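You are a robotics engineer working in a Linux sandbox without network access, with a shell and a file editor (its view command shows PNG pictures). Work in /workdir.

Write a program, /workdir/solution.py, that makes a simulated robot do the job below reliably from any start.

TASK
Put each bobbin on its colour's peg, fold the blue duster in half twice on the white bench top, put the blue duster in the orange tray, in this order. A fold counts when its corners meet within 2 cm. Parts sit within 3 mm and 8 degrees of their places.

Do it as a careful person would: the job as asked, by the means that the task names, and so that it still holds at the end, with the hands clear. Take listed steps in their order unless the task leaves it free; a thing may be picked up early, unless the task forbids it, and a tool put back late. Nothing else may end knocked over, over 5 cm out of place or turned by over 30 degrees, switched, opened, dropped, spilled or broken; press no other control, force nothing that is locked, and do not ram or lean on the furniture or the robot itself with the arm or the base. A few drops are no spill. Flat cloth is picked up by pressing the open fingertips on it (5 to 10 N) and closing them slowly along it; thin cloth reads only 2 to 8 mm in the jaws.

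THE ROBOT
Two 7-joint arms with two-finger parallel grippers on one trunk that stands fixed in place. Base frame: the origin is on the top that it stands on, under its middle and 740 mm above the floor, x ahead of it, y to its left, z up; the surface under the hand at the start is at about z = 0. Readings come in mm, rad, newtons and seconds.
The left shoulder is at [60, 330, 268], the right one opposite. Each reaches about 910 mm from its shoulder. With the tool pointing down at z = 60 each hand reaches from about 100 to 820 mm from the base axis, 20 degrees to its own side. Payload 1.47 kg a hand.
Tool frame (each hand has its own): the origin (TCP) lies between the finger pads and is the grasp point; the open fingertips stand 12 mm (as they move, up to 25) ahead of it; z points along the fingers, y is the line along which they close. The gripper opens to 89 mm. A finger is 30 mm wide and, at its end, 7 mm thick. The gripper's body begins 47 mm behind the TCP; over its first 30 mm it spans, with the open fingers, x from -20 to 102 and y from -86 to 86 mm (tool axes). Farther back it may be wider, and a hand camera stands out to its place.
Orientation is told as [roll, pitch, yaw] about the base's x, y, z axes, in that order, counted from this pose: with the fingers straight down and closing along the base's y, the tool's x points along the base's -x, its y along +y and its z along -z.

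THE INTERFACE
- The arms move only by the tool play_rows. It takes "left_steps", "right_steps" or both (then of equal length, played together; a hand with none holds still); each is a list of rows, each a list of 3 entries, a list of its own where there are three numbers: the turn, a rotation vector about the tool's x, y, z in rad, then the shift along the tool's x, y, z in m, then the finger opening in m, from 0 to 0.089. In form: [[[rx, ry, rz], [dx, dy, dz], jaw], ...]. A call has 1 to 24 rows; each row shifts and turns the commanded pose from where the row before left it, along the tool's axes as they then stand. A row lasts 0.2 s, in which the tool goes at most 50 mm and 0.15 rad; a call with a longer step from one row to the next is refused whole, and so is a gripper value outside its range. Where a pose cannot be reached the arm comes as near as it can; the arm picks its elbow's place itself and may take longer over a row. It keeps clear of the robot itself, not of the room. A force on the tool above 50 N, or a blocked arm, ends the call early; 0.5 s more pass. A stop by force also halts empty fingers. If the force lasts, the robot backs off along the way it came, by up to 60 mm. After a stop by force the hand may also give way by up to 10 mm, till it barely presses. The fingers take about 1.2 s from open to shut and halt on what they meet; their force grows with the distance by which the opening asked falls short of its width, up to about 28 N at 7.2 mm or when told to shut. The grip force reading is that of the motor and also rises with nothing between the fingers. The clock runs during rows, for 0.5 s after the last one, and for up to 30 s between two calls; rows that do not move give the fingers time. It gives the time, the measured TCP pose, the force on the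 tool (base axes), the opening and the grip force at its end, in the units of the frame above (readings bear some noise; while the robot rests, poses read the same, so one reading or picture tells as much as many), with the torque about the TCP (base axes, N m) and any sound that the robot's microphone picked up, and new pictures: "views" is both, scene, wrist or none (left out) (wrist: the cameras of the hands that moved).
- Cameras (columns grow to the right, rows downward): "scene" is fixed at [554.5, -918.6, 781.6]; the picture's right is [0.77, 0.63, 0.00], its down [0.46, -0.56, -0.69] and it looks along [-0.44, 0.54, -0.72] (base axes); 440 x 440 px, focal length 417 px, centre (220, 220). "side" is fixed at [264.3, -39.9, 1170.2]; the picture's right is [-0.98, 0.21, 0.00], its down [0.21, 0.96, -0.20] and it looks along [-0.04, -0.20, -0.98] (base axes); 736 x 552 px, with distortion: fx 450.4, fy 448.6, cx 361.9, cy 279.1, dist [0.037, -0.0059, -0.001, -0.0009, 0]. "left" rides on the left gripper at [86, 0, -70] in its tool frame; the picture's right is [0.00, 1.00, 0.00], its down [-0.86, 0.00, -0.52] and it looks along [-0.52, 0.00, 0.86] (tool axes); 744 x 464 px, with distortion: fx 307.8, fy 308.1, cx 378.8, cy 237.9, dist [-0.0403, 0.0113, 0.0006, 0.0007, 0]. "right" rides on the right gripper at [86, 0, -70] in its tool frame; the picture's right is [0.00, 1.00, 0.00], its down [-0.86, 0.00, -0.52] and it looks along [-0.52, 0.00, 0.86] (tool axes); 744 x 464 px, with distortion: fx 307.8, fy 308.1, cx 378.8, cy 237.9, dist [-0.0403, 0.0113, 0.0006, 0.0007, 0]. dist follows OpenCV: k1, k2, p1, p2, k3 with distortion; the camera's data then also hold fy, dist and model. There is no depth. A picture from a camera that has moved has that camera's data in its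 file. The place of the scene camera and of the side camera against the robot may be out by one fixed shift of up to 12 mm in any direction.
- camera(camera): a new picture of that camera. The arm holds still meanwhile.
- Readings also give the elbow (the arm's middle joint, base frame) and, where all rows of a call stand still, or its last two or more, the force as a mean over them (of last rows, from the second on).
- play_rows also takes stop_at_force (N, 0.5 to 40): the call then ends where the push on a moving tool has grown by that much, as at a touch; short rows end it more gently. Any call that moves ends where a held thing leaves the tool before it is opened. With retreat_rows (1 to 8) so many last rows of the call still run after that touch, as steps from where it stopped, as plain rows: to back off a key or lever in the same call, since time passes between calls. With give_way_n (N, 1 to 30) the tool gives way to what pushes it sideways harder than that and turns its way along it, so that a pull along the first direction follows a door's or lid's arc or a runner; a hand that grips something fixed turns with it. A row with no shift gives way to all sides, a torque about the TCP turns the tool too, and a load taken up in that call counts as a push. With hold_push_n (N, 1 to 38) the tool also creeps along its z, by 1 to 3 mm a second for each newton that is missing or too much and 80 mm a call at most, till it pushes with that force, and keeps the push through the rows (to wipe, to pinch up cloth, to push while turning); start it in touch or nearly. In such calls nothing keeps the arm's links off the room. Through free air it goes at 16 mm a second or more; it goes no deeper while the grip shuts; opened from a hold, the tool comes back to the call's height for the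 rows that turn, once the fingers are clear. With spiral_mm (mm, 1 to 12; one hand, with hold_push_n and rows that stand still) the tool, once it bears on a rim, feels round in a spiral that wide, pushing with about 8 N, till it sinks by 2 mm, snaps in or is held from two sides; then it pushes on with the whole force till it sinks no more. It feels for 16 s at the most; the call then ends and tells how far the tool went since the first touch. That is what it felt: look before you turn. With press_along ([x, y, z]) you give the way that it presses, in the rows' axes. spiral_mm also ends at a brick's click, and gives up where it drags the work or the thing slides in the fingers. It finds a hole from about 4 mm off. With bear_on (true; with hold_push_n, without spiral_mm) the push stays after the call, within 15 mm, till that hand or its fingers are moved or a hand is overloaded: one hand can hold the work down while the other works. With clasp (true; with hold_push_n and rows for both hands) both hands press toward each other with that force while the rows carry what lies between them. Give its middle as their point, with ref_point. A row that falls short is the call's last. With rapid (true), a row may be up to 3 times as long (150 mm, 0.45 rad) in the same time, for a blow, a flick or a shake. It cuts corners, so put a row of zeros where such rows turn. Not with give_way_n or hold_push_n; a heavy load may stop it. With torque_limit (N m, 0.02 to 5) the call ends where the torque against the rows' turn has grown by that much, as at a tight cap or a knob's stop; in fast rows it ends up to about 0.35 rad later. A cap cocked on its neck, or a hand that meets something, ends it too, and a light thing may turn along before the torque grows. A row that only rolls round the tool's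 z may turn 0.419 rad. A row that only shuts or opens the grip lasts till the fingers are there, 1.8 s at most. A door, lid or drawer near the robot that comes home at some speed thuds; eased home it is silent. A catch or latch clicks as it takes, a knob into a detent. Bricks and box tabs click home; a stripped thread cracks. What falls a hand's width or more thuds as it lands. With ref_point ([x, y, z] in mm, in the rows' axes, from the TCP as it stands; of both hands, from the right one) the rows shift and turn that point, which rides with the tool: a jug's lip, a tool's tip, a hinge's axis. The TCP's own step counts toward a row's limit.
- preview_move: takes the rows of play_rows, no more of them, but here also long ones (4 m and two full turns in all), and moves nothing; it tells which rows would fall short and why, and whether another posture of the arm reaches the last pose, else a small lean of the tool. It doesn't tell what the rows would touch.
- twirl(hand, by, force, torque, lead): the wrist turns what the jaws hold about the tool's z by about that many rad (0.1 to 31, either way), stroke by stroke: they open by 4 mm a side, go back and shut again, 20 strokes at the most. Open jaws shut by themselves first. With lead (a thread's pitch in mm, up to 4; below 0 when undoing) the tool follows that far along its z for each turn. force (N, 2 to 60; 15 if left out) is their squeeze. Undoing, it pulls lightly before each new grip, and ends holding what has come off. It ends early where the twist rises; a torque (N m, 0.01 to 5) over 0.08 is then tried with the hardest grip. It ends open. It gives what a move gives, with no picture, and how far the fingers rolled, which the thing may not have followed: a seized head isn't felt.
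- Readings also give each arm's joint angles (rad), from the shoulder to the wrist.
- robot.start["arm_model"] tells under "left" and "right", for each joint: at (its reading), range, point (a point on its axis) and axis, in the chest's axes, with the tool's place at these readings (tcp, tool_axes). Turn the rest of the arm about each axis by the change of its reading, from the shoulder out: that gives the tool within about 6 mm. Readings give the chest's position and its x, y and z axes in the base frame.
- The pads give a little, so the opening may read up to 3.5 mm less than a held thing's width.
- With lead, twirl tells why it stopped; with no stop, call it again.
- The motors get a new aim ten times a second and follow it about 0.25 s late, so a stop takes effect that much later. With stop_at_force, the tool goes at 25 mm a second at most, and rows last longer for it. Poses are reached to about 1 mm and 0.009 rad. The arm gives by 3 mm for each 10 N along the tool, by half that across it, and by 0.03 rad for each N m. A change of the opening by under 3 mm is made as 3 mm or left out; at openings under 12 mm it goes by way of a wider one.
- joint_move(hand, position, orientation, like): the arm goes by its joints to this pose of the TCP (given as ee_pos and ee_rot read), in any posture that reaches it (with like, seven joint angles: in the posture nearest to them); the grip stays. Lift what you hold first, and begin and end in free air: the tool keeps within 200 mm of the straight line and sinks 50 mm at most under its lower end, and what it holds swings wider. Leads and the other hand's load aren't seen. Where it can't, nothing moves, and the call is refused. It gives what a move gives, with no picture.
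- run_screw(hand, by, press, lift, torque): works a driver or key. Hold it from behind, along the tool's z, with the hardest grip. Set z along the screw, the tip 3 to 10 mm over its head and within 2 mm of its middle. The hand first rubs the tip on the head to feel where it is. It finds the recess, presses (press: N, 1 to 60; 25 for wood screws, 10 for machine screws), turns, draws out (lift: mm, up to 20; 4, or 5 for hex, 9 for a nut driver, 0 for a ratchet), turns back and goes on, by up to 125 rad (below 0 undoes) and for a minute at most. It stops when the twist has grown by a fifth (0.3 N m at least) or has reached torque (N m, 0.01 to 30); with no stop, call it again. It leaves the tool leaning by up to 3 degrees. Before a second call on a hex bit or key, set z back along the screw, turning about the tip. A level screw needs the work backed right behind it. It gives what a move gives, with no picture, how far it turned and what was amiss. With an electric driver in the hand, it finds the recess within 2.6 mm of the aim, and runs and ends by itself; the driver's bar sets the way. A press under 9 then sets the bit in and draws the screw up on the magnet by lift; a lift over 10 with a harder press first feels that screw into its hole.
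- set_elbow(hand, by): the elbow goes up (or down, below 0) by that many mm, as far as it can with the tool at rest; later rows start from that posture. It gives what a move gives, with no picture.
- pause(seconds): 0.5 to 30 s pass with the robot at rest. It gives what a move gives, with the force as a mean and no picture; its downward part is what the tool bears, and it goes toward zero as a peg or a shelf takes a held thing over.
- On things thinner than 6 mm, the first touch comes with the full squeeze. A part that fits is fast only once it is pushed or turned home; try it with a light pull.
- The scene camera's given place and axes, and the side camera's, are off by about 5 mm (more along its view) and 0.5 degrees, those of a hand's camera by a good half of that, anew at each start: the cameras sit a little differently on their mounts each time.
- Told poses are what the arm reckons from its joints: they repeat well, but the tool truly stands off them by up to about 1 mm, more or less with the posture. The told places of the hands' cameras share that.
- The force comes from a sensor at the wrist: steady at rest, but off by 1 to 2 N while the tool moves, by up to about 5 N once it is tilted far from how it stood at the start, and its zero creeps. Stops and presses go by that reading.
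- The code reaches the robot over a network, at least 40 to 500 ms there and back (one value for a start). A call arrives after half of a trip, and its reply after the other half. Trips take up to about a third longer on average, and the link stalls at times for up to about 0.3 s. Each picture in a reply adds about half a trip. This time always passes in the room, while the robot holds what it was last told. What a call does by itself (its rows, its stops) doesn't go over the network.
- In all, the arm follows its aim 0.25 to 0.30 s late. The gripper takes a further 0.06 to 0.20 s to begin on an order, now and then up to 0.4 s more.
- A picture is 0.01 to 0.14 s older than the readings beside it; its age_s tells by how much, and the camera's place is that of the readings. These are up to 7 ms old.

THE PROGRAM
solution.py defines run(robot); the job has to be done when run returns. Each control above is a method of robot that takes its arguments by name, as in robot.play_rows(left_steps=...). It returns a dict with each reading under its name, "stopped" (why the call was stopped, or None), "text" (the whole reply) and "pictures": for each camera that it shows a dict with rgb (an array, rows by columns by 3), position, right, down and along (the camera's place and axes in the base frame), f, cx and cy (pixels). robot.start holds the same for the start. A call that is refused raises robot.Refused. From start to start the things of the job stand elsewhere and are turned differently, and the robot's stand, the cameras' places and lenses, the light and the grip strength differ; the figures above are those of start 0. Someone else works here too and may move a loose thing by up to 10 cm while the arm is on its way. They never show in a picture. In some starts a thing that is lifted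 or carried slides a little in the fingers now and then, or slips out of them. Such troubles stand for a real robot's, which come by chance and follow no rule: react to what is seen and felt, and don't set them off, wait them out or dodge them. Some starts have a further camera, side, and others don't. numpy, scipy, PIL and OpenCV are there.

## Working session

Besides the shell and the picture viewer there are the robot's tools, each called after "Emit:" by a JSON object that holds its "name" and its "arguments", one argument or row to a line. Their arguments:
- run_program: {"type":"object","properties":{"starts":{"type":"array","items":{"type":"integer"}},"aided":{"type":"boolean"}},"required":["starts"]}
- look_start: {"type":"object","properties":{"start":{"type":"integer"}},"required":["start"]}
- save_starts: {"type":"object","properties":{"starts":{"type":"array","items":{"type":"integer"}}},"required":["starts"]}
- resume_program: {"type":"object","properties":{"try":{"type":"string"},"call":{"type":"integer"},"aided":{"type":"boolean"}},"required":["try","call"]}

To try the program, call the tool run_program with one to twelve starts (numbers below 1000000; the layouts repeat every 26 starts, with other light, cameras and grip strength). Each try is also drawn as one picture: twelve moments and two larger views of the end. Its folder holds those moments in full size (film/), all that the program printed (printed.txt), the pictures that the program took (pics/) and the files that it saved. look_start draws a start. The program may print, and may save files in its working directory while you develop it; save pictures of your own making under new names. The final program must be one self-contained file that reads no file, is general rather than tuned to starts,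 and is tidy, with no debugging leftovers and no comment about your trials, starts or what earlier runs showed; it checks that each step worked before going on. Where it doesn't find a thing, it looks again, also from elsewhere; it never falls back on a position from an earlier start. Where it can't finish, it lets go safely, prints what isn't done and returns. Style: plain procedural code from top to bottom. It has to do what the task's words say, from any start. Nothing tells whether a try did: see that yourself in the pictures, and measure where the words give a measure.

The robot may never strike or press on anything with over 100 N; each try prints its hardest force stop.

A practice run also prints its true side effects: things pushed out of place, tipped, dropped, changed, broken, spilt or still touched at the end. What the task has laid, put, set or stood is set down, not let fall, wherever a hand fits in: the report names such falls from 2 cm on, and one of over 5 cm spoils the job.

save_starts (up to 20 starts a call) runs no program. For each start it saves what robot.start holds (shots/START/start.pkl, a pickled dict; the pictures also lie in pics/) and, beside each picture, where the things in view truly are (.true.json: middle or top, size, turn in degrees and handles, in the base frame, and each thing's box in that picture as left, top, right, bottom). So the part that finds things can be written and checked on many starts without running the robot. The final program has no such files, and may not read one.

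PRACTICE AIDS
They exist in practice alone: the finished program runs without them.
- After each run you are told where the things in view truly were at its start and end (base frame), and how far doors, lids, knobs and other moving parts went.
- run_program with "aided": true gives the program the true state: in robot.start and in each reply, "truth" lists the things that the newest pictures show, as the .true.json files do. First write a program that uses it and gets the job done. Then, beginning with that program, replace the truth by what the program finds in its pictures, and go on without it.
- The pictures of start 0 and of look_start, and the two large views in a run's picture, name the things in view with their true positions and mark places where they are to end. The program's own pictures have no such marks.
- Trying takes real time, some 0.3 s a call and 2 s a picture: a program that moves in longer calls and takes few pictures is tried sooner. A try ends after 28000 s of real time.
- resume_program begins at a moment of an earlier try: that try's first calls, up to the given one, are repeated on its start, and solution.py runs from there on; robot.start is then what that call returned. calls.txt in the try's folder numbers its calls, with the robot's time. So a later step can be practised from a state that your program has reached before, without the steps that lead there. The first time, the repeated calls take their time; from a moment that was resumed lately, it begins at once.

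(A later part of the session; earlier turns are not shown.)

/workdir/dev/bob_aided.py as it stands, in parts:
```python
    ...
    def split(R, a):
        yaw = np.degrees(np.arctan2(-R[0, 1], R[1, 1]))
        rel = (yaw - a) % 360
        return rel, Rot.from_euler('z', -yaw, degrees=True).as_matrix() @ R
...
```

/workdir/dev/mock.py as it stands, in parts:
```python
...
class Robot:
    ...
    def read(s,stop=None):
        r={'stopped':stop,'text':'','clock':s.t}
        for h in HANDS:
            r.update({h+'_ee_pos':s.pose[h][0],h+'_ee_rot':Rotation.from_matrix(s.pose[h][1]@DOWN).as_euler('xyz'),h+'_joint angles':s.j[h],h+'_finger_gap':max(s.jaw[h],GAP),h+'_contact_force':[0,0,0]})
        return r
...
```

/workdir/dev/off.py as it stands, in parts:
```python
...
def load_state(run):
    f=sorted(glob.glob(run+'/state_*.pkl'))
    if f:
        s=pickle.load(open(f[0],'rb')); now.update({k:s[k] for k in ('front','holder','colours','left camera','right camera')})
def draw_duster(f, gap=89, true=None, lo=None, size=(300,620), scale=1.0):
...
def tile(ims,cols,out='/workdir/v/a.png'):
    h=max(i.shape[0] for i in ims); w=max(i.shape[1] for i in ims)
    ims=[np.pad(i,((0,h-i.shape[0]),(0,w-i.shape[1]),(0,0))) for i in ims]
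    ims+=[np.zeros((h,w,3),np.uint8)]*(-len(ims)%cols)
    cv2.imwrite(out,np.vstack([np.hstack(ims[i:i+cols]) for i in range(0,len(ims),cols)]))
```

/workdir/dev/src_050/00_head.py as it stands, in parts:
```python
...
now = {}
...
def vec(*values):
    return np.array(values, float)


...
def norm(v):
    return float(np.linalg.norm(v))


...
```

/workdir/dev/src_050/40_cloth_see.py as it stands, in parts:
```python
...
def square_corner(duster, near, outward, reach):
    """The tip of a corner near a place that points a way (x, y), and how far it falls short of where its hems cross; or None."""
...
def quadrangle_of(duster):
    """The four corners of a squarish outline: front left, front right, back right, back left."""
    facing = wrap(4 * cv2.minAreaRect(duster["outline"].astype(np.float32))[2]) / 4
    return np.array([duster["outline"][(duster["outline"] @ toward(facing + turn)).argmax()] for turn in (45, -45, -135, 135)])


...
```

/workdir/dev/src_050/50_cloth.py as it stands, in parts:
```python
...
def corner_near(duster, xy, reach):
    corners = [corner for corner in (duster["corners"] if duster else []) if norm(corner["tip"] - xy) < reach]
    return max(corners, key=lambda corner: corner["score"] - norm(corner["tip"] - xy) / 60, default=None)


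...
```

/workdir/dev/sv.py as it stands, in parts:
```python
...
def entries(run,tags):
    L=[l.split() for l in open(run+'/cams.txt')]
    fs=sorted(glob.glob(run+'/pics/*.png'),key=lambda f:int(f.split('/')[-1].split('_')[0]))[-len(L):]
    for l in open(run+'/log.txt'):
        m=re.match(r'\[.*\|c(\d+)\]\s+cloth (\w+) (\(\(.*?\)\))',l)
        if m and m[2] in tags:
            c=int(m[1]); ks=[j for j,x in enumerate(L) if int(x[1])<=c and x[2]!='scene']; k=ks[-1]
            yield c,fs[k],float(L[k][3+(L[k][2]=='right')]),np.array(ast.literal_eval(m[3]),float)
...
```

```bash
cd /workdir && cat dev/pk.py | head -60; cat dev/ly.py | head -40; cat dev/e9.py | head -80; nproc; sed -n '/END/,$p' runs/050_start166/log.txt | grep -v "^$" | head -30 | cut -c1-220
```

```text
"""pk.py RUN call[:x,y,w] ... the picture returned by that call (log numbering)"""
import sys,glob,cv2,numpy as np
run='/workdir/runs/'+sys.argv[1]
L=[l.split() for l in open(run+'/cams.txt')]
fs=sorted(glob.glob(run+'/pics/*.png'),key=lambda f:int(f.split('/')[-1].split('_')[0]))[-len(L):]
if len(sys.argv)==2: print(' '.join(l[1]+l[2][0] for l in L)); sys.exit()
ims=[]
for a in sys.argv[2:]:
    c,*z=a.split(':'); k=max(i for i,l in enumerate(L) if int(l[1])<=int(c)); im=cv2.imread(fs[k])
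    if z:
        x,y,w=map(int,z[0].split(',')); im=cv2.getRectSubPix(im,(w,int(w*0.75)),(x,y))
    s=min(520/im.shape[1],390/im.shape[0]); im=cv2.resize(im,None,fx=s,fy=s,interpolation=cv2.INTER_CUBIC)
    im=np.clip(255*(im/255.)**0.8*1.1,0,255).astype(np.uint8); cv2.putText(im,L[k][1],(4,16),0,0.6,(0,0,255),1); ims.append(im)
H=max(i.shape[0] for i in ims); ims=[np.pad(i,((0,H-i.shape[0]),(0,520-i.shape[1]),(0,0))) for i in ims]
n=2 if len(ims)==4 else min(3,len(ims)); ims+=[ims[0]*0]*(-len(ims)%n)
cv2.imwrite('/workdir/v/a.png',np.vstack([np.hstack(ims[i:i+n]) for i in range(0,len(ims),n)]))
exec(open('/workdir/dev/off.py').read())
import re
def trace(*a): pass
def views(run,calls):
    L=[l.split() for l in open(run+'/cams.txt')]
    fs=sorted(glob.glob(run+'/pics/*.png'),key=lambda f:int(f.split('/')[-1].split('_')[0]))[-len(L):]
    for l,f in zip(L,fs):
        if int(l[1]) in calls and l[2]!='scene': yield int(l[1]),loadview(f,float(l[3+(l[2]=='right')]))
if __name__=='__main__':
    now.update(front=503.,holder=vec(37,-172,177),colours=['red','white','green','blue','black','yellow'])
    for c,view in views('/workdir/runs/049_start145',(67,69,72,74,77,82,84,87,182,190,192,202)):
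        xy = grid((100,-400),(400,-100),3.0); colours, seen = sample(view, xy, 25.0)
        copper = colour_fit(balanced(view, colours), "copper") * seen
        blobs = ring_mean(copper, 0, 14, 3.0) - ring_mean(copper, 32, 40, 3.0)
        blobs[on_holder(xy,10)]=0; blobs[xy[...,0]>320]=0
        peak = np.unravel_index(blobs.argmax(), blobs.shape); pose = vec(*xy[peak], 0)
        for steps in ((3, 3, 18), (1, 1, 3)):
            poses = pose + steps * np.array(list(itertools.product(range(-5, 6), repeat=3)))
            scores = lying_scores(view, 'blue', poses, 0); pose = poses[scores.argmax()]
        print(c,xy[peak],round(blobs[peak],2),pose,round(scores.max(),2), see_lying_bobbin(view,'blue',(100,-400),(320,-100),[]))
def guard(f):
    def run(robot):
        try:
            f(robot)
        except Exception:
            import traceback
            trace("CRASH", traceback.format_exc())
    return run
def adopt():
    for hand in HANDS:
        now[hand + " jaw"] = 0.0 if gap_of(hand) < 12 else min(gap_of(hand), OPEN)
        yaw = heading(-across(axes_of(hand)[:2, 1])); outward = heading(place_of(hand)[:2] - foot(hand)) + 180
        now[hand + " turn"] = vec(outward + wrap(yaw - outward), 0, 0)
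def spread_true():
    c = np.array(_TRUTH['blue duster']['own_corners'], float)
    return round(max(norm((a - b)[:2]) for a in c for b in c)), round(max(norm(a - b) for a in c for b in c))
2
[791|2072|c408] END (6, 6)
[800|2082|c413]    seen pic 119 area 0.26 (((413, 181), 0.98), ((399, 378), 0.93), ((223, 173), 0.77), ((205, 367), 0.62))
[800|2082|c413]    cloth survey ((421, 186, 5), (420, 184, 10), (422, 185, 8), (422, 180, 6)) 0.26 top 29
[804|2090|c416] corner left [310.7 275. ] -2.00 None
[814|2104|c423] tray (305.50, 276.00) (270.00, 273.00) 90.00
[824|2118|c429]    seen pic 123 area 0.26 (((404, 381), 0.99), ((419, 180), 0.98), ((209, 365), 0.50), ((231, 172), 0.20))
[824|2118|c429]    cloth survey ((421, 186, 5), (420, 184, 10), (422, 185, 8), (422, 180, 6)) 0.26 top 29
[824|2118|c429] KEPT folds0_0 823.50
[829|2126|c432] corner left [317.  274.8] -2.00 None
[848|2148|c442]    seen pic 125 area 0.26 (((399, 378), 0.93), ((413, 181), 0.90), ((205, 366), 0.70), ((223, 174), 0.66))
[848|2148|c442]    cloth survey ((421, 186, 5), (420, 184, 10), (422, 185, 8), (422, 180, 6)) 0.26 top 29
[848|2148|c442] KEPT folds0_1 847.60
[852|2155|c445] corner left [310.5 274.9] -2.00 None
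[866|2174|c454]    seen pic 127 area 0.26 (((413, 181), 0.98), ((399, 378), 0.86), ((224, 173), 0.83), ((205, 367), 0.68))
[866|2174|c454]    cloth survey ((421, 186, 5), (420, 184, 10), (422, 185, 8), (422, 180, 6)) 0.26 top 29
[866|2174|c454] KEPT folds0_2 865.90
[870|2181|c457] corner left [310.6 275.2] -2.00 None
[884|2198|c466]    seen pic 129 area 0.26 (((413, 181), 0.97), ((399, 377), 0.84), ((222, 173), 0.58), ((204, 367), 0.56))
[884|2198|c466]    cloth survey ((421, 186, 5), (420, 184, 10), (422, 185, 8), (422, 180, 6)) 0.26 top 29
[884|2198|c466] KEPT folds0_3 884.40
[889|2204|c469] corner left [310.5 275.3] -2.00 None
[904|2221|c478]    seen pic 131 area 0.26 (((413, 181), 0.95), ((399, 378), 0.91), ((223, 173), 0.90), ((205, 366), 0.74))
[904|2221|c478]    cloth survey ((421, 186, 5), (420, 184, 10), (422, 185, 8), (422, 180, 6)) 0.26 top 29
[904|2221|c478] KEPT folds0_4 904.10
[909|2228|c481] corner left [310.9 275. ] -2.00 None
[924|2247|c490]    seen pic 133 area 0.26 (((414, 181), 0.99), ((399, 378), 0.94), ((223, 173), 0.88), ((205, 366), 0.73))
[924|2247|c490]    cloth survey ((421, 186, 5), (420, 184, 10), (422, 185, 8), (422, 180, 6)) 0.26 top 29
[924|2247|c490] KEPT folds0_5 923.60
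[928|2254|c493] corner left [310.8 275. ] -2.00 None
[943|2271|c502]    seen pic 135 area 0.26 (((414, 181), 0.98), ((400, 378), 0.92), ((224, 174), 0.79), ((205, 367), 0.70))
```

```bash
cd /workdir && sed -n '/END/,$p' runs/050_start170/log.txt | grep -v "^$" | head -24 | cut -c1-220; echo; sed -n '/c421\] VERDICT/,/c477\] VERDICT/p' runs/050_start163/log.txt | cut -c1-260 | head -60
```

```text
[748|1973|c480] END (11, 12)
[753|1981|c485]    seen pic 134 area 0.26 (((413, 277), 0.90), ((415, 83), 0.49), ((210, 272), 0.46), ((229, 76), 0.37))
[753|1981|c485]    cloth survey ((420, 88, 10), (416, 79, 14), (419, 80, 5), (419, 90, 12)) 0.26 top 35
[756|1987|c488] corner left [315.5 177.7] -2.00 None
[764|1997|c495] tray (311.50, 178.50) (273.00, 267.00) -0.00
[772|2009|c501]    seen pic 138 area 0.27 (((412, 275), 0.93), ((417, 80), 0.51), ((209, 269), 0.41), ((231, 73), 0.20))
[772|2009|c501]    cloth survey ((420, 88, 10), (416, 79, 14), (419, 80, 5), (419, 90, 12)) 0.26 top 35
[772|2009|c501] KEPT folds0_0 771.50
[776|2016|c505] corner left [316.7 174.7] -2.00 None
[792|2036|c516]    seen pic 140 area 0.26 (((413, 277), 0.88), ((210, 272), 0.65), ((414, 83), 0.49), ((230, 76), 0.24))
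[792|2036|c516]    cloth survey ((420, 88, 10), (416, 79, 14), (419, 80, 5), (419, 90, 12)) 0.26 top 35
[792|2036|c516] KEPT folds0_1 792.10
[796|2043|c519] corner left [315.7 177.6] -2.00 None
[807|2056|c528]    seen pic 142 area 0.26 (((413, 276), 0.92), ((414, 83), 0.50), ((210, 272), 0.45), ((228, 77), 0.40))
[807|2056|c528]    cloth survey ((420, 88, 10), (416, 79, 14), (419, 80, 5), (419, 90, 12)) 0.26 top 35
[807|2056|c528] KEPT folds0_2 807.00
[811|2063|c531] corner left [315.5 177.6] -2.00 None
[821|2077|c540]    seen pic 144 area 0.26 (((411, 276), 0.92), ((210, 272), 0.53), ((414, 83), 0.46), ((229, 76), 0.19))
[821|2077|c540]    cloth survey ((420, 88, 10), (416, 79, 14), (419, 80, 5), (419, 90, 12)) 0.26 top 35
[821|2077|c540] KEPT folds0_3 821.10
[824|2082|c543] corner left [314.9 177.3] -2.00 None
[835|2096|c552]    seen pic 146 area 0.26 (((412, 277), 0.96), ((414, 82), 0.61), ((209, 271), 0.51), ((229, 76), 0.25))
[835|2096|c552]    cloth survey ((420, 88, 10), (416, 79, 14), (419, 80, 5), (419, 90, 12)) 0.26 top 35
[835|2096|c552] KEPT folds0_4 835.00

[768|2394|c421] VERDICT 1 True pic 109 bench (379, 379)
[768|2394|c421] KEPT folds1_4 767.70
[773|2403|c424] ends 459.83 {right: ([438.2 -74.4], 5.87)}
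[773|2404|c425]    cloth ends ((436, -81, 12), (435, -81, 11), (445, -458, 12), (433, -460, 8)) 0.50 top 16 r=[392, -98, 90]/12.0
[783|2439|c431] ends 459.83 {right: ([480.3 -80. ], 7.80)}
[783|2440|c432]    cloth ends ((478, -85, -2), (482, -84, 0), (439, -462, 12), (427, -463, 8)) 0.51 top 17 r=[440, -95, 88]/12.0
[783|2440|c432] jut 22.00 (20.51)
[798|2470|c437]    cloth scooped ((480, -90, 25), (480, -84, 22), (439, -463, 12), (426, -463, 8)) 0.51 top 25 r=[462, -97, 8]/3.1
[805|2501|c442] ends 459.83 {left: ([309.9 -48.8], 2.66)}
[805|2504|c443]    cloth ends ((480, -90, 30), (480, -84, 28), (438, -463, 12), (426, -463, 8)) 0.51 top 30 l=[302, -68, 93]/42.3 r=[462, -97, 13]/2.8
[811|2532|c446] touched left [324.2 -65.4  25.8] [ 0. -1.] 0
[816|2563|c450]    cloth pinched left ((480, -90, 30), (480, -84, 28), (437, -463, 12), (424, -463, 8)) 0.49 top 31 l=[324, -87, 7]/11.2 r=[462, -97, 13]/2.8
[824|2618|c454] ends 459.83 {left: ([ 294.4 -230. ], 0.34), right: ([ 484.  -209.7], 5.68)}
[824|2620|c455]    cloth ends ((421, -125, 114), (415, -137, 116), (483, -206, 8), (469, -209, 8)) 0.28 top 120 l=[270, -93, 98]/11.2 r=[408, -114, 98]/2.8
[829|2643|c457]    cloth placed ((481, -198, 30), (483, -212, 31), (482, -218, 1), (467, -221, 7)) 0.26 top 36 l=[326, -188, 15]/11.5 r=[464, -194, 14]/2.8
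[846|2715|c464]    cloth left ((493, -198, -4), (492, -207, -4), (482, -219, -2), (468, -222, 8)) 0.27 top 27 l=[331, -44, 99]/24.4 r=[489, -282, 142]/29.7
[856|2726|c469]    seen pic 123 area 0.28 (((476, -26), 0.94), ((268, -42), 0.73), ((283, -238), 0.15))
[856|2726|c469]    cloth survey ((493, -198, -4), (492, -207, -4), (482, -219, -2), (468, -222, 8)) 0.27 top 27 l=[379, 446, 375]/24.4
[856|2726|c469] flush 13.25 186.63
[868|2738|c477]    seen pic 124 area 0.28 (((476, -26), 0.94), ((269, -41), 0.80), ((283, -238), 0.07))
[868|2738|c477]    cloth survey ((493, -198, -4), (492, -207, -4), (482, -219, -2), (468, -222, 8)) 0.27 top 27
[868|2738|c477] outline 2 ((475.00, -27.00), (490.00, -208.00), (284.00, -235.00), (272.00, -42.00)) [-10.7  16.2   1.1  11.8] 1.06
[868|2738|c477] VERDICT 2 True pic 124 bench (35, 37)
```

```bash
cd /workdir && cat dev/off.py; cat dev/fv.py; grep -H "VERDICT 2.*tray" runs/04[2-9]*/log.txt runs/050*/log.txt | sed 's/runs\///; s/\/log.txt//' | cut -c1-100; grep -n "def balanced" -A14 src/20_see.py; grep -n "^def look" -A25 src/*.py | cut -c1-200
```

```text
import sys, glob, json, pickle, os
src=''.join(open(f).read() for f in sorted(glob.glob('/workdir/src/*.py')))
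def trace(*a): print(*a)
exec(src)
np.set_printoptions(precision=2,suppress=True,linewidth=200)
read_arm_model(pickle.load(open('/workdir/shots/0/start.pkl','rb')))
now['front']=500.0
def truth(i):
    T = {}
    for j in (i%26, i%26 + 26):
        for f in glob.glob(f'/workdir/shots/{j}/pics/*.true.json'):
            for t in json.load(open(f))['things']: T[t['name']] = t
    return T
def loadview(f, gap=89, corr=np.zeros(6)):
    c = json.load(open(f.replace('.png', '.json')))
    c['rgb'] = cv2.imread(f)[:, :, ::-1].copy()
    v = corrected(c, corr)
    if 'scene' in f or 'side' in f:
        v['free']=np.full(c['rgb'].shape[:2],255,np.uint8); return v
    cam=np.array([[0,1,0],[-0.8554,0,-0.518],[-0.518,0,0.8554]]).T
    R=v['frame']@cam.T; p=v['place']-R@[86,0,-70]
    now['reading']={'right_ee_pos':p,'right_ee_rot':Rotation.from_matrix(R@DOWN).as_euler('xyz'),'right_finger_gap':gap}
    v['free']=free_of_fingers(v,'right'); v['tcp']=p; v['tool']=R
    return v
sys.path.insert(0,'/workdir')
from mont import mont
def load_state(run):
    f=sorted(glob.glob(run+'/state_*.pkl'))
    if f:
        s=pickle.load(open(f[0],'rb')); now.update({k:s[k] for k in ('front','holder','colours','left camera','right camera')})
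def draw_duster(f, gap=89, true=None, lo=None, size=(300,620), scale=1.0):
    hand='left' if 'left' in f else 'right'
    v=loadview(f,gap,now.get(hand+' camera',np.zeros(6))); d=see_duster(v)
    mid=d['middle'] if d else v['tcp'][:2]
    lo=mid-np.array(size)/2 if lo is None else np.array(lo,float)
    xy=grid(lo,lo+np.array(size)-0.01,1/scale); c,seen=sample(v,xy,3.0)
    im=np.ascontiguousarray(np.clip(c[...,::-1]*1.2,0,255).astype(np.uint8))
    px=lambda p:(int(round((p[1]-lo[1])*scale)),int(round((p[0]-lo[0])*scale)))
    if d:
        for p,h in zip(d['outline'][::2],d['hidden'][::2]): cv2.circle(im,px(p),0,(0,0,0) if h else (0,255,255),-1)
        for k in d['corners']:
            col=(0,200,0) if k['score']>0.35 else (0,0,255)
            cv2.putText(im,'%d'%(100*k['score']),px(k['tip']-k['inward']*14+vec(4,-8)),0,0.45,col,1)
    for t in (true if true is not None else []): cv2.circle(im,px(t),4+int(np.clip(t[2],0,60)/6),(255,0,255),1)
    cv2.putText(im,f.split('runs/')[-1].replace('/pics','').replace('start',''),(2,12),0,0.4,(0,0,0),1)
    return im,d
def tile(ims,cols,out='/workdir/v/a.png'):
    h=max(i.shape[0] for i in ims); w=max(i.shape[1] for i in ims)
    ims=[np.pad(i,((0,h-i.shape[0]),(0,w-i.shape[1]),(0,0))) for i in ims]
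    ims+=[np.zeros((h,w,3),np.uint8)]*(-len(ims)%cols)
    cv2.imwrite(out,np.vstack([np.hstack(ims[i:i+cols]) for i in range(0,len(ims),cols)]))
"""fv.py RUN start:call ... close rectified view of the folded duster"""
exec(open('/workdir/dev/sv.py').read().split("if __name__")[0])
ims=[]
for a in sys.argv[1:]:
    r,st,c0=a.split(':'); run=f'/workdir/runs/{r}_start{st}'; load_state(run if glob.glob(run+'/state*') else f'/workdir/runs/042_start{st}')
    for c,f,gap,T in entries(run,('survey',)):
        if str(c)!=c0: continue
        im,d=draw_duster(f,gap,T,size=(300,300),scale=1.3); im[:16]=255; cv2.putText(im,f'{st} c{c}',(2,12),0,0.45,(0,0,255),1); ims.append(im)
tile(ims,4)
042_start54:[653|1486|c370] VERDICT 2 True pic 104 tray (42, 45)
042_start60:[666|1587|c374] VERDICT 2 True pic 104 tray (31, 31)
042_start62:[575|1339|c368] VERDICT 2 True pic 101 tray (11, 14)
042_start69:[603|1513|c401] VERDICT 2 True pic 111 tray (17, 17)
042_start70:[623|1426|c394] VERDICT 2 True pic 108 tray (8, 20)
049_start133:[1026|2841|c523] VERDICT 2 True pic 134 tray (20, 26)
049_start136:[719|1937|c445] VERDICT 2 True pic 122 tray (15, 21)
049_start136:[1286|3658|c790] VERDICT 2 True pic 215 tray (12, 13)
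049_start150:[908|2768|c553] VERDICT 2 True pic 144 tray (27, 27)
049_start151:[683|1644|c426] VERDICT 2 True pic 117 tray (10, 17)
049_start154:[641|1742|c373] VERDICT 2 True pic 105 tray (13, 15)
050_start152:[787|2050|c515] VERDICT 2 True pic 150 tray (15, 18)
050_start158:[794|2272|c449] VERDICT 2 True pic 124 tray (18, 26)
050_start160:[656|1723|c414] VERDICT 2 True pic 120 tray (12, 12)
050_start160:[1192|4003|c732] VERDICT 2 True pic 209 tray (12, 16)
050_start163:[1033|3452|c575] VERDICT 2 True pic 155 tray (34, 34)
050_start164:[718|1853|c439] VERDICT 2 True pic 124 tray (19, 22)
050_start165:[912|2625|c524] VERDICT 2 True pic 149 tray (10, 11)
050_start166:[788|2066|c405] VERDICT 2 True pic 117 tray (6, 6)
050_start170:[745|1969|c477] VERDICT 2 True pic 132 tray (11, 12)
050_start174:[568|1397|c375] VERDICT 2 True pic 105 tray (7, 28)
050_start174:[1112|3422|c722] VERDICT 2 True pic 208 tray (23, 24)
77:def balanced(view, colours):
78-    """Colours against the bench's, which becomes (1, 1, 1)."""
79-    return colours / bench_white(view).astype(np.float32)
80-
81-
82-def colour_fit(shades, colour):
83-    """How well balanced shades fit a named colour, from 0 to 1."""
84-    red, green, blue = np.moveaxis(np.log(np.maximum(shades, 0.02)), -1, 0)
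85-    hue, strength = np.degrees(np.arctan2(blue - green, red - green)), np.hypot(blue - green, red - green)
86-    light = (red + green + blue) / 3
87-    if colour == "white":
88-        return np.exp(-0.5 * (strength / 0.12) ** 4) * np.clip((light + 0.25) / 0.2, 0, 1)
89-    if colour == "black":
90-        return np.exp(-0.5 * (strength / 0.22) ** 4) * np.clip((-0.45 - light) / 0.25, 0, 1)
91-    middle, spread = HUES[colour]
src/20_see.py:13:def look(hand):
src/20_see.py-14-    view = corrected(now["robot"].camera(camera=hand)["pictures"][hand], now[hand + " camera"])
src/20_see.py-15-    view["free"] = free_of_fingers(view, hand)
src/20_see.py-16-    return view
src/20_see.py-17-
src/20_see.py-18-
src/20_see.py-19-def free_of_fingers(view, hand):
src/20_see.py-20-    """Mask of the part of a hand camera's picture that its own fingers do not hide."""
src/20_see.py-21-    mask = np.full(view["rgb"].shape[:2], 255, np.uint8)
src/20_see.py-22-    half = gap_of(hand) / 2
src/20_see.py-23-    for side in (-1, 1):
src/20_see.py-24-        for outline in (((half - 3, 28), (half + 12, 28), (half + 19, 5), (half + 22, -22), (half - 3, -22)),
src/20_see.py-25-                        ((half + 19, -8), (half + 62, -40), (half + 62, -50), (half - 3, -50), (half - 3, -20))):
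src/20_see.py-26-            corners = np.array([(x, side * y, z) for x in (-18, 18) for y, z in outline])
src/20_see.py-27-            pixels = np.column_stack(project(view, corners @ axes_of(hand).T + place_of(hand)))
src/20_see.py-28-            cv2.fillConvexPoly(mask, cv2.convexHull(pixels[pixels[:, 0] > -9000].astype(np.int32)), 0)
src/20_see.py-29-    mask[-22:] = 0
src/20_see.py-30-    return mask
src/20_see.py-31-
src/20_see.py-32-
src/20_see.py-33-def project(view, points):
src/20_see.py-34-    local = (np.asarray(points, float) - view["place"]) @ view["frame"]
src/20_see.py-35-    depth = np.maximum(local[..., 2], 1e-3)
src/20_see.py-36-    x, y = local[..., 0] / depth, local[..., 1] / depth
src/20_see.py-37-    square = np.minimum(x * x + y * y, 9.0)
src/20_see.py-38-    k1, k2, p1, p2, k3 = view["dist"]
--
src/30_bobbins.py:23:def lookouts(hand):
src/30_bobbins.py-24-    """Views of the bench from high up, from one place after another."""
src/30_bobbins.py-25-    rise(hand, 110)
src/30_bobbins.py-26-    for azimuth, reach, height, pitch in ((20, 380, 380, 12), (75, 380, 380, 12), (-35, 380, 380, 12),
src/30_bobbins.py-27-                                          (-65, 380, 330, 0), (0, 300, 280, -5), (50, 450, 280, 5), (100, 300, 300, 0)):
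src/30_bobbins.py-28-        azimuth *= side_of(hand)
src/30_bobbins.py-29-        if travel(hand, at(foot(hand) + reach * toward(azimuth), height), pointing(azimuth + 180, pitch)):
src/30_bobbins.py-30-            yield look(hand)
src/30_bobbins.py-31-
src/30_bobbins.py-32-
src/30_bobbins.py:33:def look_at(hand, xy, distance, turn=0.0, aside=0.0):
src/30_bobbins.py-34-    """A view of a place on the bench, with the camera turned from its outer side by about that much; or None."""
src/30_bobbins.py-35-    for lean, twist in itertools.product((0.0, 15.0, 30.0), (1.0, 0.6)):
src/30_bobbins.py-36-        yaw = heading(xy - foot(hand)) + 180 + turn * twist
src/30_bobbins.py-37-        axes = pointing(yaw, 22 - lean)
src/30_bobbins.py-38-        sight = unit(axes @ vec(-0.39, 0, 0.92))
src/30_bobbins.py-39-        place = at(xy + aside * across(toward(yaw)), 0) - distance * sight - axes @ vec(86, 0, -70)
src/30_bobbins.py-40-        place[2] = max(place[2], HOVER)
src/30_bobbins.py-41-        if travel(hand, place, axes):
src/30_bobbins.py-42-            return look(hand)
src/30_bobbins.py-43-    return None
src/30_bobbins.py-44-
src/30_bobbins.py-45-
src/30_bobbins.py-46-def survey():
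src/30_bobbins.py-47-    """Finds the bench's front edge and the holder, and picks the hand for the bobbins."""
src/30_bobbins.py-48-    for hand in HANDS:
src/30_bobbins.py-49-        park(hand)
src/30_bobbins.py-50-    for hand in HANDS[::-1]:
src/30_bobbins.py-51-        views = []
src/30_bobbins.py-52-        for view in lookouts(hand):
src/30_bobbins.py-53-            views.append(view)
src/30_bobbins.py-54-            front, length = max((bench_edge(v, 0, 1, (300, -900), (750, 900)) for v in views), key=lambda e: e[1])
src/30_bobbins.py-55-            view["holder"] = search_holder(view, foot(hand) - (200, 520), foot(hand) + (420, 520), cell=4.0)
src/30_bobbins.py-56-            pose, colours, score = max((v["holder"] for v in views), key=lambda h: h[2])
src/30_bobbins.py-57-            trace("survey", hand, front, length, view["holder"])
src/30_bobbins.py-58-            if len(views) >= 3 and length > 250 and score > 0.5:
--
src/60_fold.py:10:def look_by_edge(hand):
src/60_fold.py-11-    """A view from a hand; if its camera has not been measured, the bench's edge puts it right."""
src/60_fold.py-12-    view = look(hand)
src/60_fold.py-13-    if not now[hand + " camera"].any() and view["place"][0] < now["edge"]:
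src/60_fold.py-14-        error = see_front(view) - now["edge"]
src/60_fold.py-15-        view["place"][0] -= error if abs(error) < 10 else 0
src/60_fold.py-16-    return view
src/60_fold.py-17-
src/60_fold.py-18-
src/60_fold.py-19-def ends_seen(tips, reach):
src/60_fold.py-20-    """The corner that each hand's camera sees near its tip, or None if one is missing. Notes whether one is curled."""
src/60_fold.py-21-    corners = {}
src/60_fold.py-22-    for hand, tip in tips.items():
src/60_fold.py-23-        duster = see_duster(look_by_edge(hand))
src/60_fold.py-24-        corners[hand] = duster and square_corner(duster, tip, np.sign(tip - (now["edge"] - 130, now["duster y"])), reach)
src/60_fold.py-25-    trace("ends", now["edge"], corners)
src/60_fold.py-26-    cloth_log("ends")
src/60_fold.py-27-    if not all(corners.values()):
src/60_fold.py-28-        return None
src/60_fold.py-29-    now["curled"] = any(short > CURLED for _, short in corners.values())
src/60_fold.py-30-    return {hand: tip for hand, (tip, _) in corners.items()}
src/60_fold.py-31-
src/60_fold.py-32-
src/60_fold.py-33-def on_bench(tips):
src/60_fold.py-34-    """Whether the corners end short of the edge, so that none can be hanging over it."""
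src/60_fold.py-35-    return all(tip[0] < now["edge"] - 3 for tip in tips.values())
```

```bash
cd /workdir && cat dev/sv.py; cat > dev/tv.py <<'E'
"""tray verdict pictures with features"""
exec(open('/workdir/dev/sv.py').read().split("if __name__")[0])
import re
def trace(*a): pass
ims=[]; rows=[]
for run in sorted(glob.glob('/workdir/runs/04[2-9]_*')+glob.glob('/workdir/runs/050_*')):
    if not os.path.exists(run+'/log.txt'): continue
    V={int(m[1]):(m[2],int(m[3])) for m in re.finditer(r'c(\d+)\] VERDICT 2 True pic \d+ (\w+) \((\d+)',open(run+'/log.txt').read())}
    V={c:v for c,v in V.items() if v[0]==sys.argv[1]}
    if not V: continue
    load_state(run)
    for c,f,gap,T in entries(run,('survey',)):
        if c not in V: continue
        im,d=draw_duster(f,gap,T,size=(270,270),scale=1.1); im[:16]=255
        q=quadrangle_of(d); sides=np.linalg.norm(q-np.roll(q,-1,0),axis=1)-192
        now['duster y']=d['middle'][1]
        sc=square_corner(d,q[1],vec(1,-1),20); k=corner_near(d,q[1],15)
        rows.append((V[c][1],run[-12:],c,sides.round(),round(sc[1],1) if sc else None,k and round(k['score'],2),round(d['area']/192**2,3)))
        cv2.putText(im,f'{run[-3:]} c{c} {V[c][1]}',(2,12),0,0.45,(0,0,255),1); ims.append((V[c][1],im))
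for r in sorted(rows,key=lambda r:r[0]): print(*r)
tile([i for _,i in sorted(ims,key=lambda a:a[0])],6)
E
python3 dev/tv.py tray
```

```text
"""sv.py RUN [start:call ...]  rectified survey pictures with the true corners"""
exec(open('/workdir/dev/off.py').read())
import re,ast
def trace(*a): pass
def entries(run,tags):
    L=[l.split() for l in open(run+'/cams.txt')]
    fs=sorted(glob.glob(run+'/pics/*.png'),key=lambda f:int(f.split('/')[-1].split('_')[0]))[-len(L):]
    for l in open(run+'/log.txt'):
        m=re.match(r'\[.*\|c(\d+)\]\s+cloth (\w+) (\(\(.*?\)\))',l)
        if m and m[2] in tags:
            c=int(m[1]); ks=[j for j,x in enumerate(L) if int(x[1])<=c and x[2]!='scene']; k=ks[-1]
            yield c,fs[k],float(L[k][3+(L[k][2]=='right')]),np.array(ast.literal_eval(m[3]),float)
if __name__=='__main__':
    ims=[]; sc=float(os.environ.get('SC',0.6)); cols=int(os.environ.get('COLS',4))
    for a in sys.argv[2:]:
        st,*calls=a.split(':'); run=f'/workdir/runs/{sys.argv[1]}_start{st}'; load_state(run)
        for i,(c,f,gap,T) in enumerate(entries(run,('survey','trailing') if calls else ('survey',))):
            if (calls and str(c) not in calls[0].split(',')) or (not calls and i==0): continue
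            im,d=draw_duster(f,gap,T,size=(400,560),scale=sc); im[:16]=255; cv2.putText(im,f'{st} c{c}',(2,12),0,0.45,(0,0,255),1); ims.append(im)
    tile(ims,cols)
6 050_start166 405 [ 3. -2. -2. -3.] 1.5 0.97 1.05
7 050_start174 375 [ -2. -14.   1.   5.] 4.6 0.61 1.078
8 /042_start70 394 [  6. -19.   2. -13.] 4.6 0.55 1.042
10 049_start151 426 [ 2. -1. -3.  5.] 5.0 0.77 1.092
10 050_start165 524 [3. 5. 4. 7.] 2.2 0.99 1.091
11 /042_start62 368 [  7. -10. -10.   0.] 4.1 0.89 1.068
11 050_start170 477 [-3. -7. -3.  7.] 5.1 0.61 1.054
12 049_start136 790 [ 5. -5.  1.  6.] 2.2 0.63 1.065
12 050_start160 414 [  1. -19.   3.   7.] 2.2 0.86 1.049
12 050_start160 732 [  0.   7. -10.   5.] 2.2 0.91 1.059
13 049_start154 373 [  0.   3. -11.  -0.] 1.4 0.99 1.043
15 049_start136 445 [ 5. -5.  1.  1.] 6.5 0.32 1.065
15 050_start152 515 [ 2. -6. -3.  3.] 6.2 0.72 1.053
17 /042_start69 401 [ -2. -20. -18.   0.] 12.5 None 0.995
18 050_start158 449 [0. 1. 2. 6.] 2.1 0.39 1.086
19 050_start164 439 [ 3. -9. -1.  2.] 3.6 0.71 1.064
20 049_start133 523 [-2. 18. -1. -3.] 6.4 0.37 1.124
23 050_start174 722 [-4.  6.  4.  9.] 3.7 0.7 1.085
27 049_start150 553 [-2.  4. -3.  3.] 5.4 0.65 1.059
31 /042_start60 374 [10. -8.  3. -2.] 7.8 0.87 1.056
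34 050_start163 575 [-9. -9. -1. -1.] 6.6 0.63 1.012
42 /042_start54 370 [-11.  -2.   4.   1.] 15.7 0.44 1.028
```

View /workdir/v/a.png

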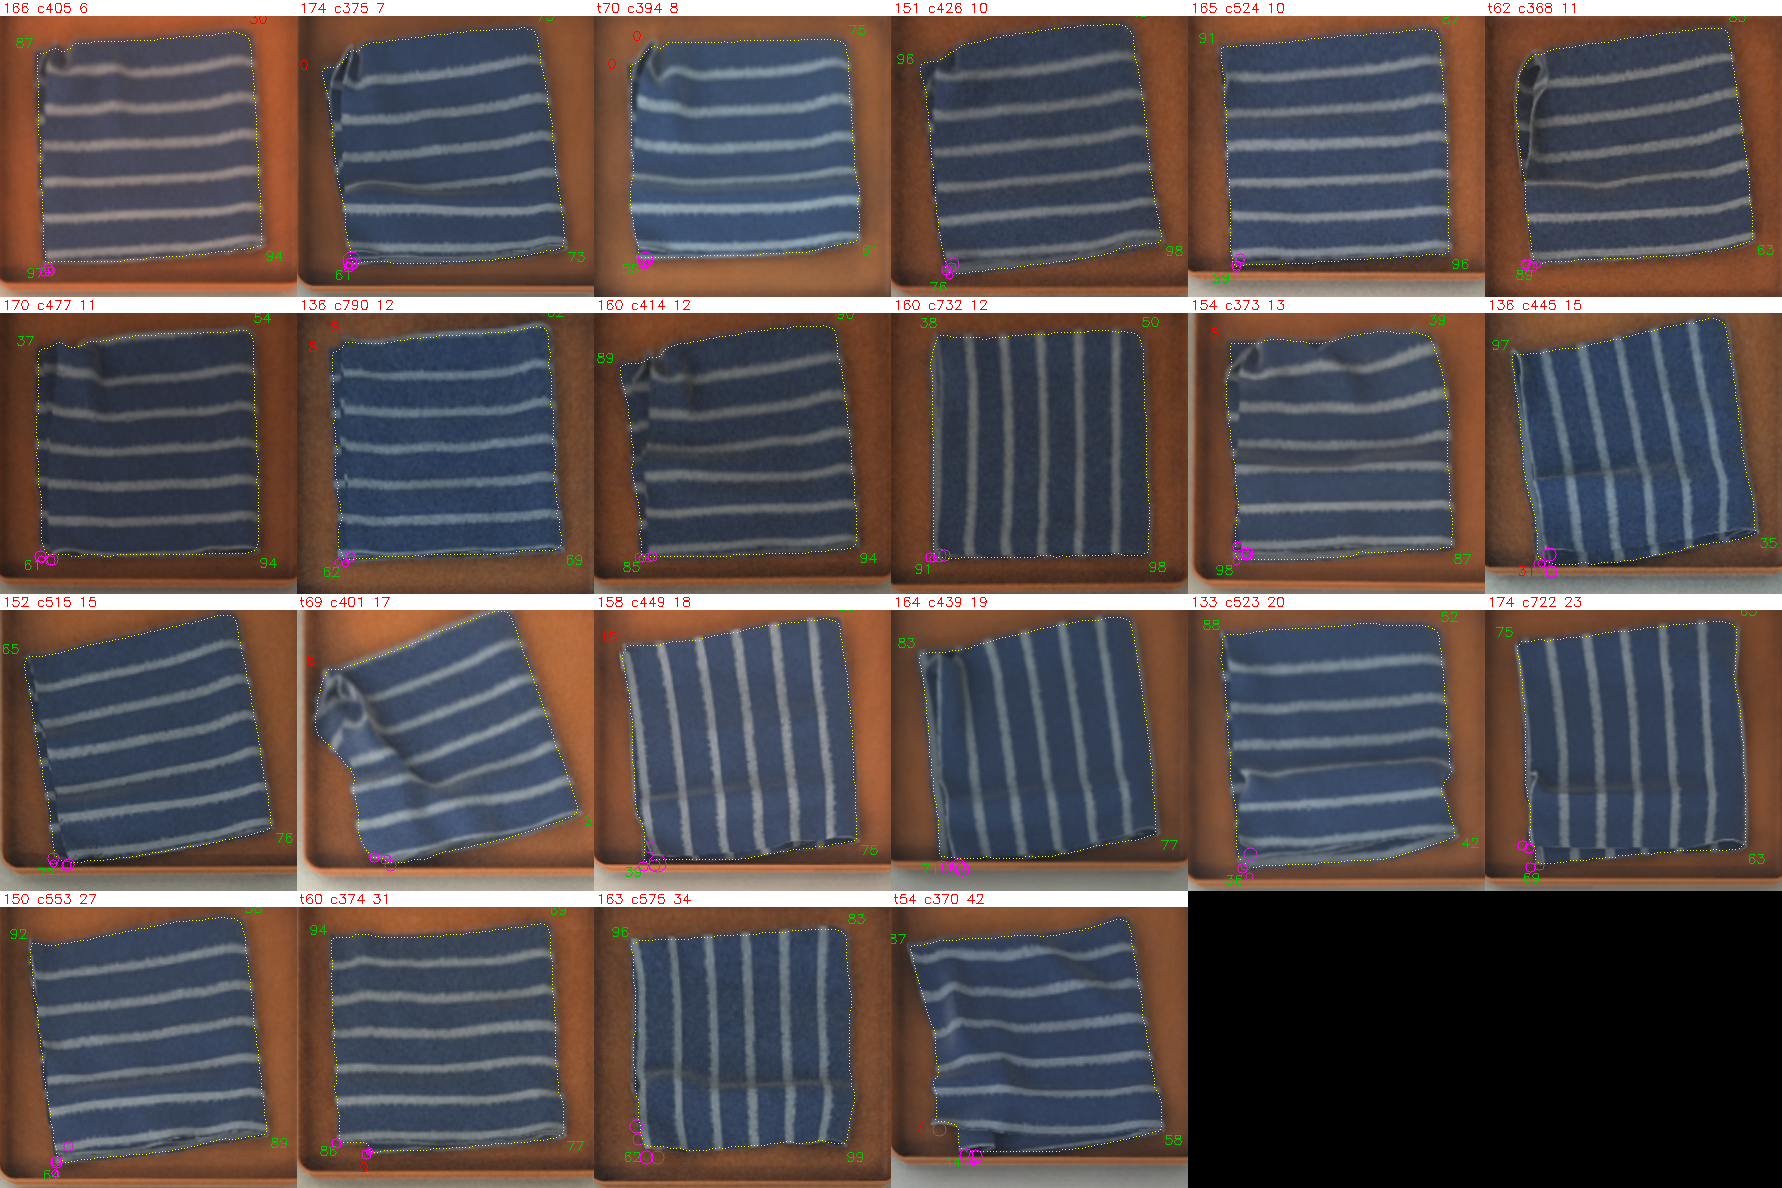

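```bash
cd /workdir && cat > dev/f2.py <<'E'
import re,glob,ast,sys,numpy as np
np.set_printoptions(precision=0,suppress=True,linewidth=220)
R=[]
for run in sorted(sum([glob.glob(f'/workdir/runs/{r}_*') for r in sys.argv[1:]],[])):
    L=open(run+'/log.txt').read().split('\n')
    C=lambda l: np.array(ast.literal_eval(re.search(r'(\(\(.*?\)\))',l)[1]),float)
    for i,l in enumerate(L):
        if '] flush' not in l: continue
        back=L[max(0,i-14):i]
        try:
            e=[x for x in back if 'cloth ends' in x][-1]; p=[x for x in back if 'cloth placed' in x][-1]; f=[x for x in back if 'cloth left' in x][-1]
            seen=[x for x in back if '] ends' in x][-1]
        except IndexError: continue
        E,P,F=C(e),C(p),C(f); o=np.argsort(E[:,2]); lo,up=o[:2],o[2:]
        tip=np.array(re.search(r'right: \(\[(.*?)\]',seen)[1].split(),float); edge=float(re.search(r'ends ([\d.]+)',seen)[1])
        ltip=np.array(re.search(r'left: \(\[(.*?)\]',seen)[1].split(),float)
        m=lambda A,k:A[k,:2].mean(0)
        row=np.r_[m(E,lo)-tip,m(P,lo)-m(E,lo),m(F,lo)-m(P,lo),m(P,up)-tip,m(F,up)-m(P,up),m(F,up)-m(F,lo)]
        R.append(row)
        print(run[-12:],'tip-edge %3d y %4d hd %3d'%(tip[0]-edge,tip[1],np.degrees(np.arctan2(*(tip-ltip)[::-1]))),'lo-seen',row[:2],'lo moved',row[2:4],row[4:6],'up-seen',row[6:8],'up moved',row[8:10],'up-lo',row[10:], 'pairs %d %d'%(np.linalg.norm(np.diff(F[lo,:2],axis=0)),np.linalg.norm(np.diff(F[up,:2],axis=0))), l.split('flush')[1])
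print(np.median(R,0),np.std(R,0))
E
python3 dev/f2.py 042 047 048 049 050 2>&1 | cut -c1-220
```

```text
049_start133 tip-edge   3 y -218 hd   2 lo-seen [-2.  5.] lo moved [ 2. -1.] [ 0. -2.] up-seen [-8.  2.] up moved [ 5. -0.] up-lo [-2. -0.] pairs 6 1  4.42 193.94
049_start133 tip-edge   5 y -226 hd   1 lo-seen [-4. 14.] lo moved [ -3. -20.] [ 0. -2.] up-seen [-2.  1.] up moved [7. 0.] up-lo [12.  8.] pairs 19 11  17.65 183.84
049_start136 tip-edge   0 y -203 hd   3 lo-seen [1. 4.] lo moved [ -4. -14.] [ 0. -0.] up-seen [-4.  0.] up moved [12.  1.] up-lo [11. 12.] pairs 1 5  13.18 190.51
049_start136 tip-edge  21 y -195 hd  10 lo-seen [-5. -2.] lo moved [ 4. -6.] [-4.  0.] up-seen [-9. -1.] up moved [6. 2.] up-lo [4. 8.] pairs 8 4  9.63 191.19
049_start150 tip-edge -17 y -219 hd   1 lo-seen [-12.  14.] lo moved [ 6. -8.] [0. 0.] up-seen [-5.  2.] up moved [ 4. -2.] up-lo [ 6. -6.] pairs 24 4  5.82 192.45
049_start151 tip-edge -25 y -231 hd   1 lo-seen [1. 8.] lo moved [-0. -8.] [ 2. -2.] up-seen [-5.  6.] up moved [ 6. -4.] up-lo [-0.  4.] pairs 3 3  4.75 194.20
049_start154 tip-edge -11 y -193 hd   4 lo-seen [-4.  0.] lo moved [ 0. -1.] [ 0. -0.] up-seen [-7. -0.] up moved [9. 2.] up-lo [5. 3.] pairs 3 4  11.10 195.68
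049_start155 tip-edge  31 y -191 hd   7 lo-seen [-12. -10.] lo moved [ 4. -6.] [-2. -2.] up-seen [-6.  5.] up moved [ 7. -1.] up-lo [12. 21.] pairs 4 8  15.58 185.73
050_start145 tip-edge  18 y -206 hd   6 lo-seen [0. 0.] lo moved [ -3. -16.] [-2. -2.] up-seen [-10.  -1.] up moved [6. 2.] up-lo [ 0. 18.] pairs 6 7  17.75 190.45
050_start152 tip-edge -29 y -216 hd   1 lo-seen [-1.  4.] lo moved [ -3. -13.] [ 0. -1.] up-seen [-2.  7.] up moved [ 9. -4.] up-lo [10. 14.] pairs 4 7  11.97 192.00
050_start158 tip-edge -11 y -219 hd   2 lo-seen [-6.  4.] lo moved [  0. -12.] [ 0. -1.] up-seen [-2.  6.] up moved [ 6. -4.] up-lo [10. 10.] pairs 11 14  14.90 184.93
050_start160 tip-edge   0 y -200 hd   2 lo-seen [0. 1.] lo moved [ 0. -8.] [ 0. -1.] up-seen [-5.  3.] up moved [ 8. -1.] up-lo [ 3. 10.] pairs 6 4  10.31 189.98
050_start160 tip-edge  20 y -192 hd   6 lo-seen [-0.  4.] lo moved [  4. -10.] [-5.  0.] up-seen [-6. -3.] up moved [12.  4.] up-lo [8. 8.] pairs 10 8  11.10 191.15
050_start163 tip-edge  24 y -209 hd   6 lo-seen [-8.  2.] lo moved [ -2. -12.] [ 0. -1.] up-seen [-2.  5.] up moved [10.  2.] up-lo [18. 18.] pairs 14 9  13.25 186.63
050_start164 tip-edge  -5 y -216 hd   2 lo-seen [-2. -1.] lo moved [-2. -9.] [ 1. -2.] up-seen [-3.  5.] up moved [11. -4.] up-lo [10. 14.] pairs 5 10  14.20 186.29
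050_start165 tip-edge  -9 y -224 hd   4 lo-seen [1. 4.] lo moved [ 2. -4.] [ 2. -2.] up-seen [-6.  2.] up moved [8. 0.] up-lo [-2.  4.] pairs 3 5  7.58 193.25
050_start166 tip-edge -35 y -216 hd  -1 lo-seen [ 4. 13.] lo moved [ -2. -10.] [-0. -1.] up-seen [-5.  3.] up moved [ 8. -0.] up-lo [1. 0.] pairs 8 6  6.78 194.45
050_start168 tip-edge   9 y -231 hd   2 lo-seen [1. 4.] lo moved [ -5. -19.] [ 0. -1.] up-seen [-4.  1.] up moved [ 8. -2.] up-lo [ 7. 16.] pairs 2 4  16.79 186.51
050_start170 tip-edge -22 y -216 hd   0 lo-seen [-1.  4.] lo moved [ -2. -13.] [ 0. -2.] up-seen [-4.  4.] up moved [ 8. -2.] up-lo [ 6. 13.] pairs 4 2  13.76 185.81
050_start174 tip-edge -17 y -216 hd   0 lo-seen [3. 7.] lo moved [-2. -8.] [ 4. -0.] up-seen [-5.  4.] up moved [ 8. -2.] up-lo [-0.  4.] pairs 4 4  5.08 192.40
050_start174 tip-edge  -1 y -199 hd   3 lo-seen [-4.  1.] lo moved [ -4. -12.] [ 2. -2.] up-seen [-3.  6.] up moved [10. -3.] up-lo [13. 15.] pairs 10 13  11.80 187.39
[ -1.   4.  -2. -10.   0.  -1.  -5.   3.   8.  -1.   6.  10.] [4. 5. 3. 5. 2. 1. 2. 3. 2. 2. 5. 7.]
```

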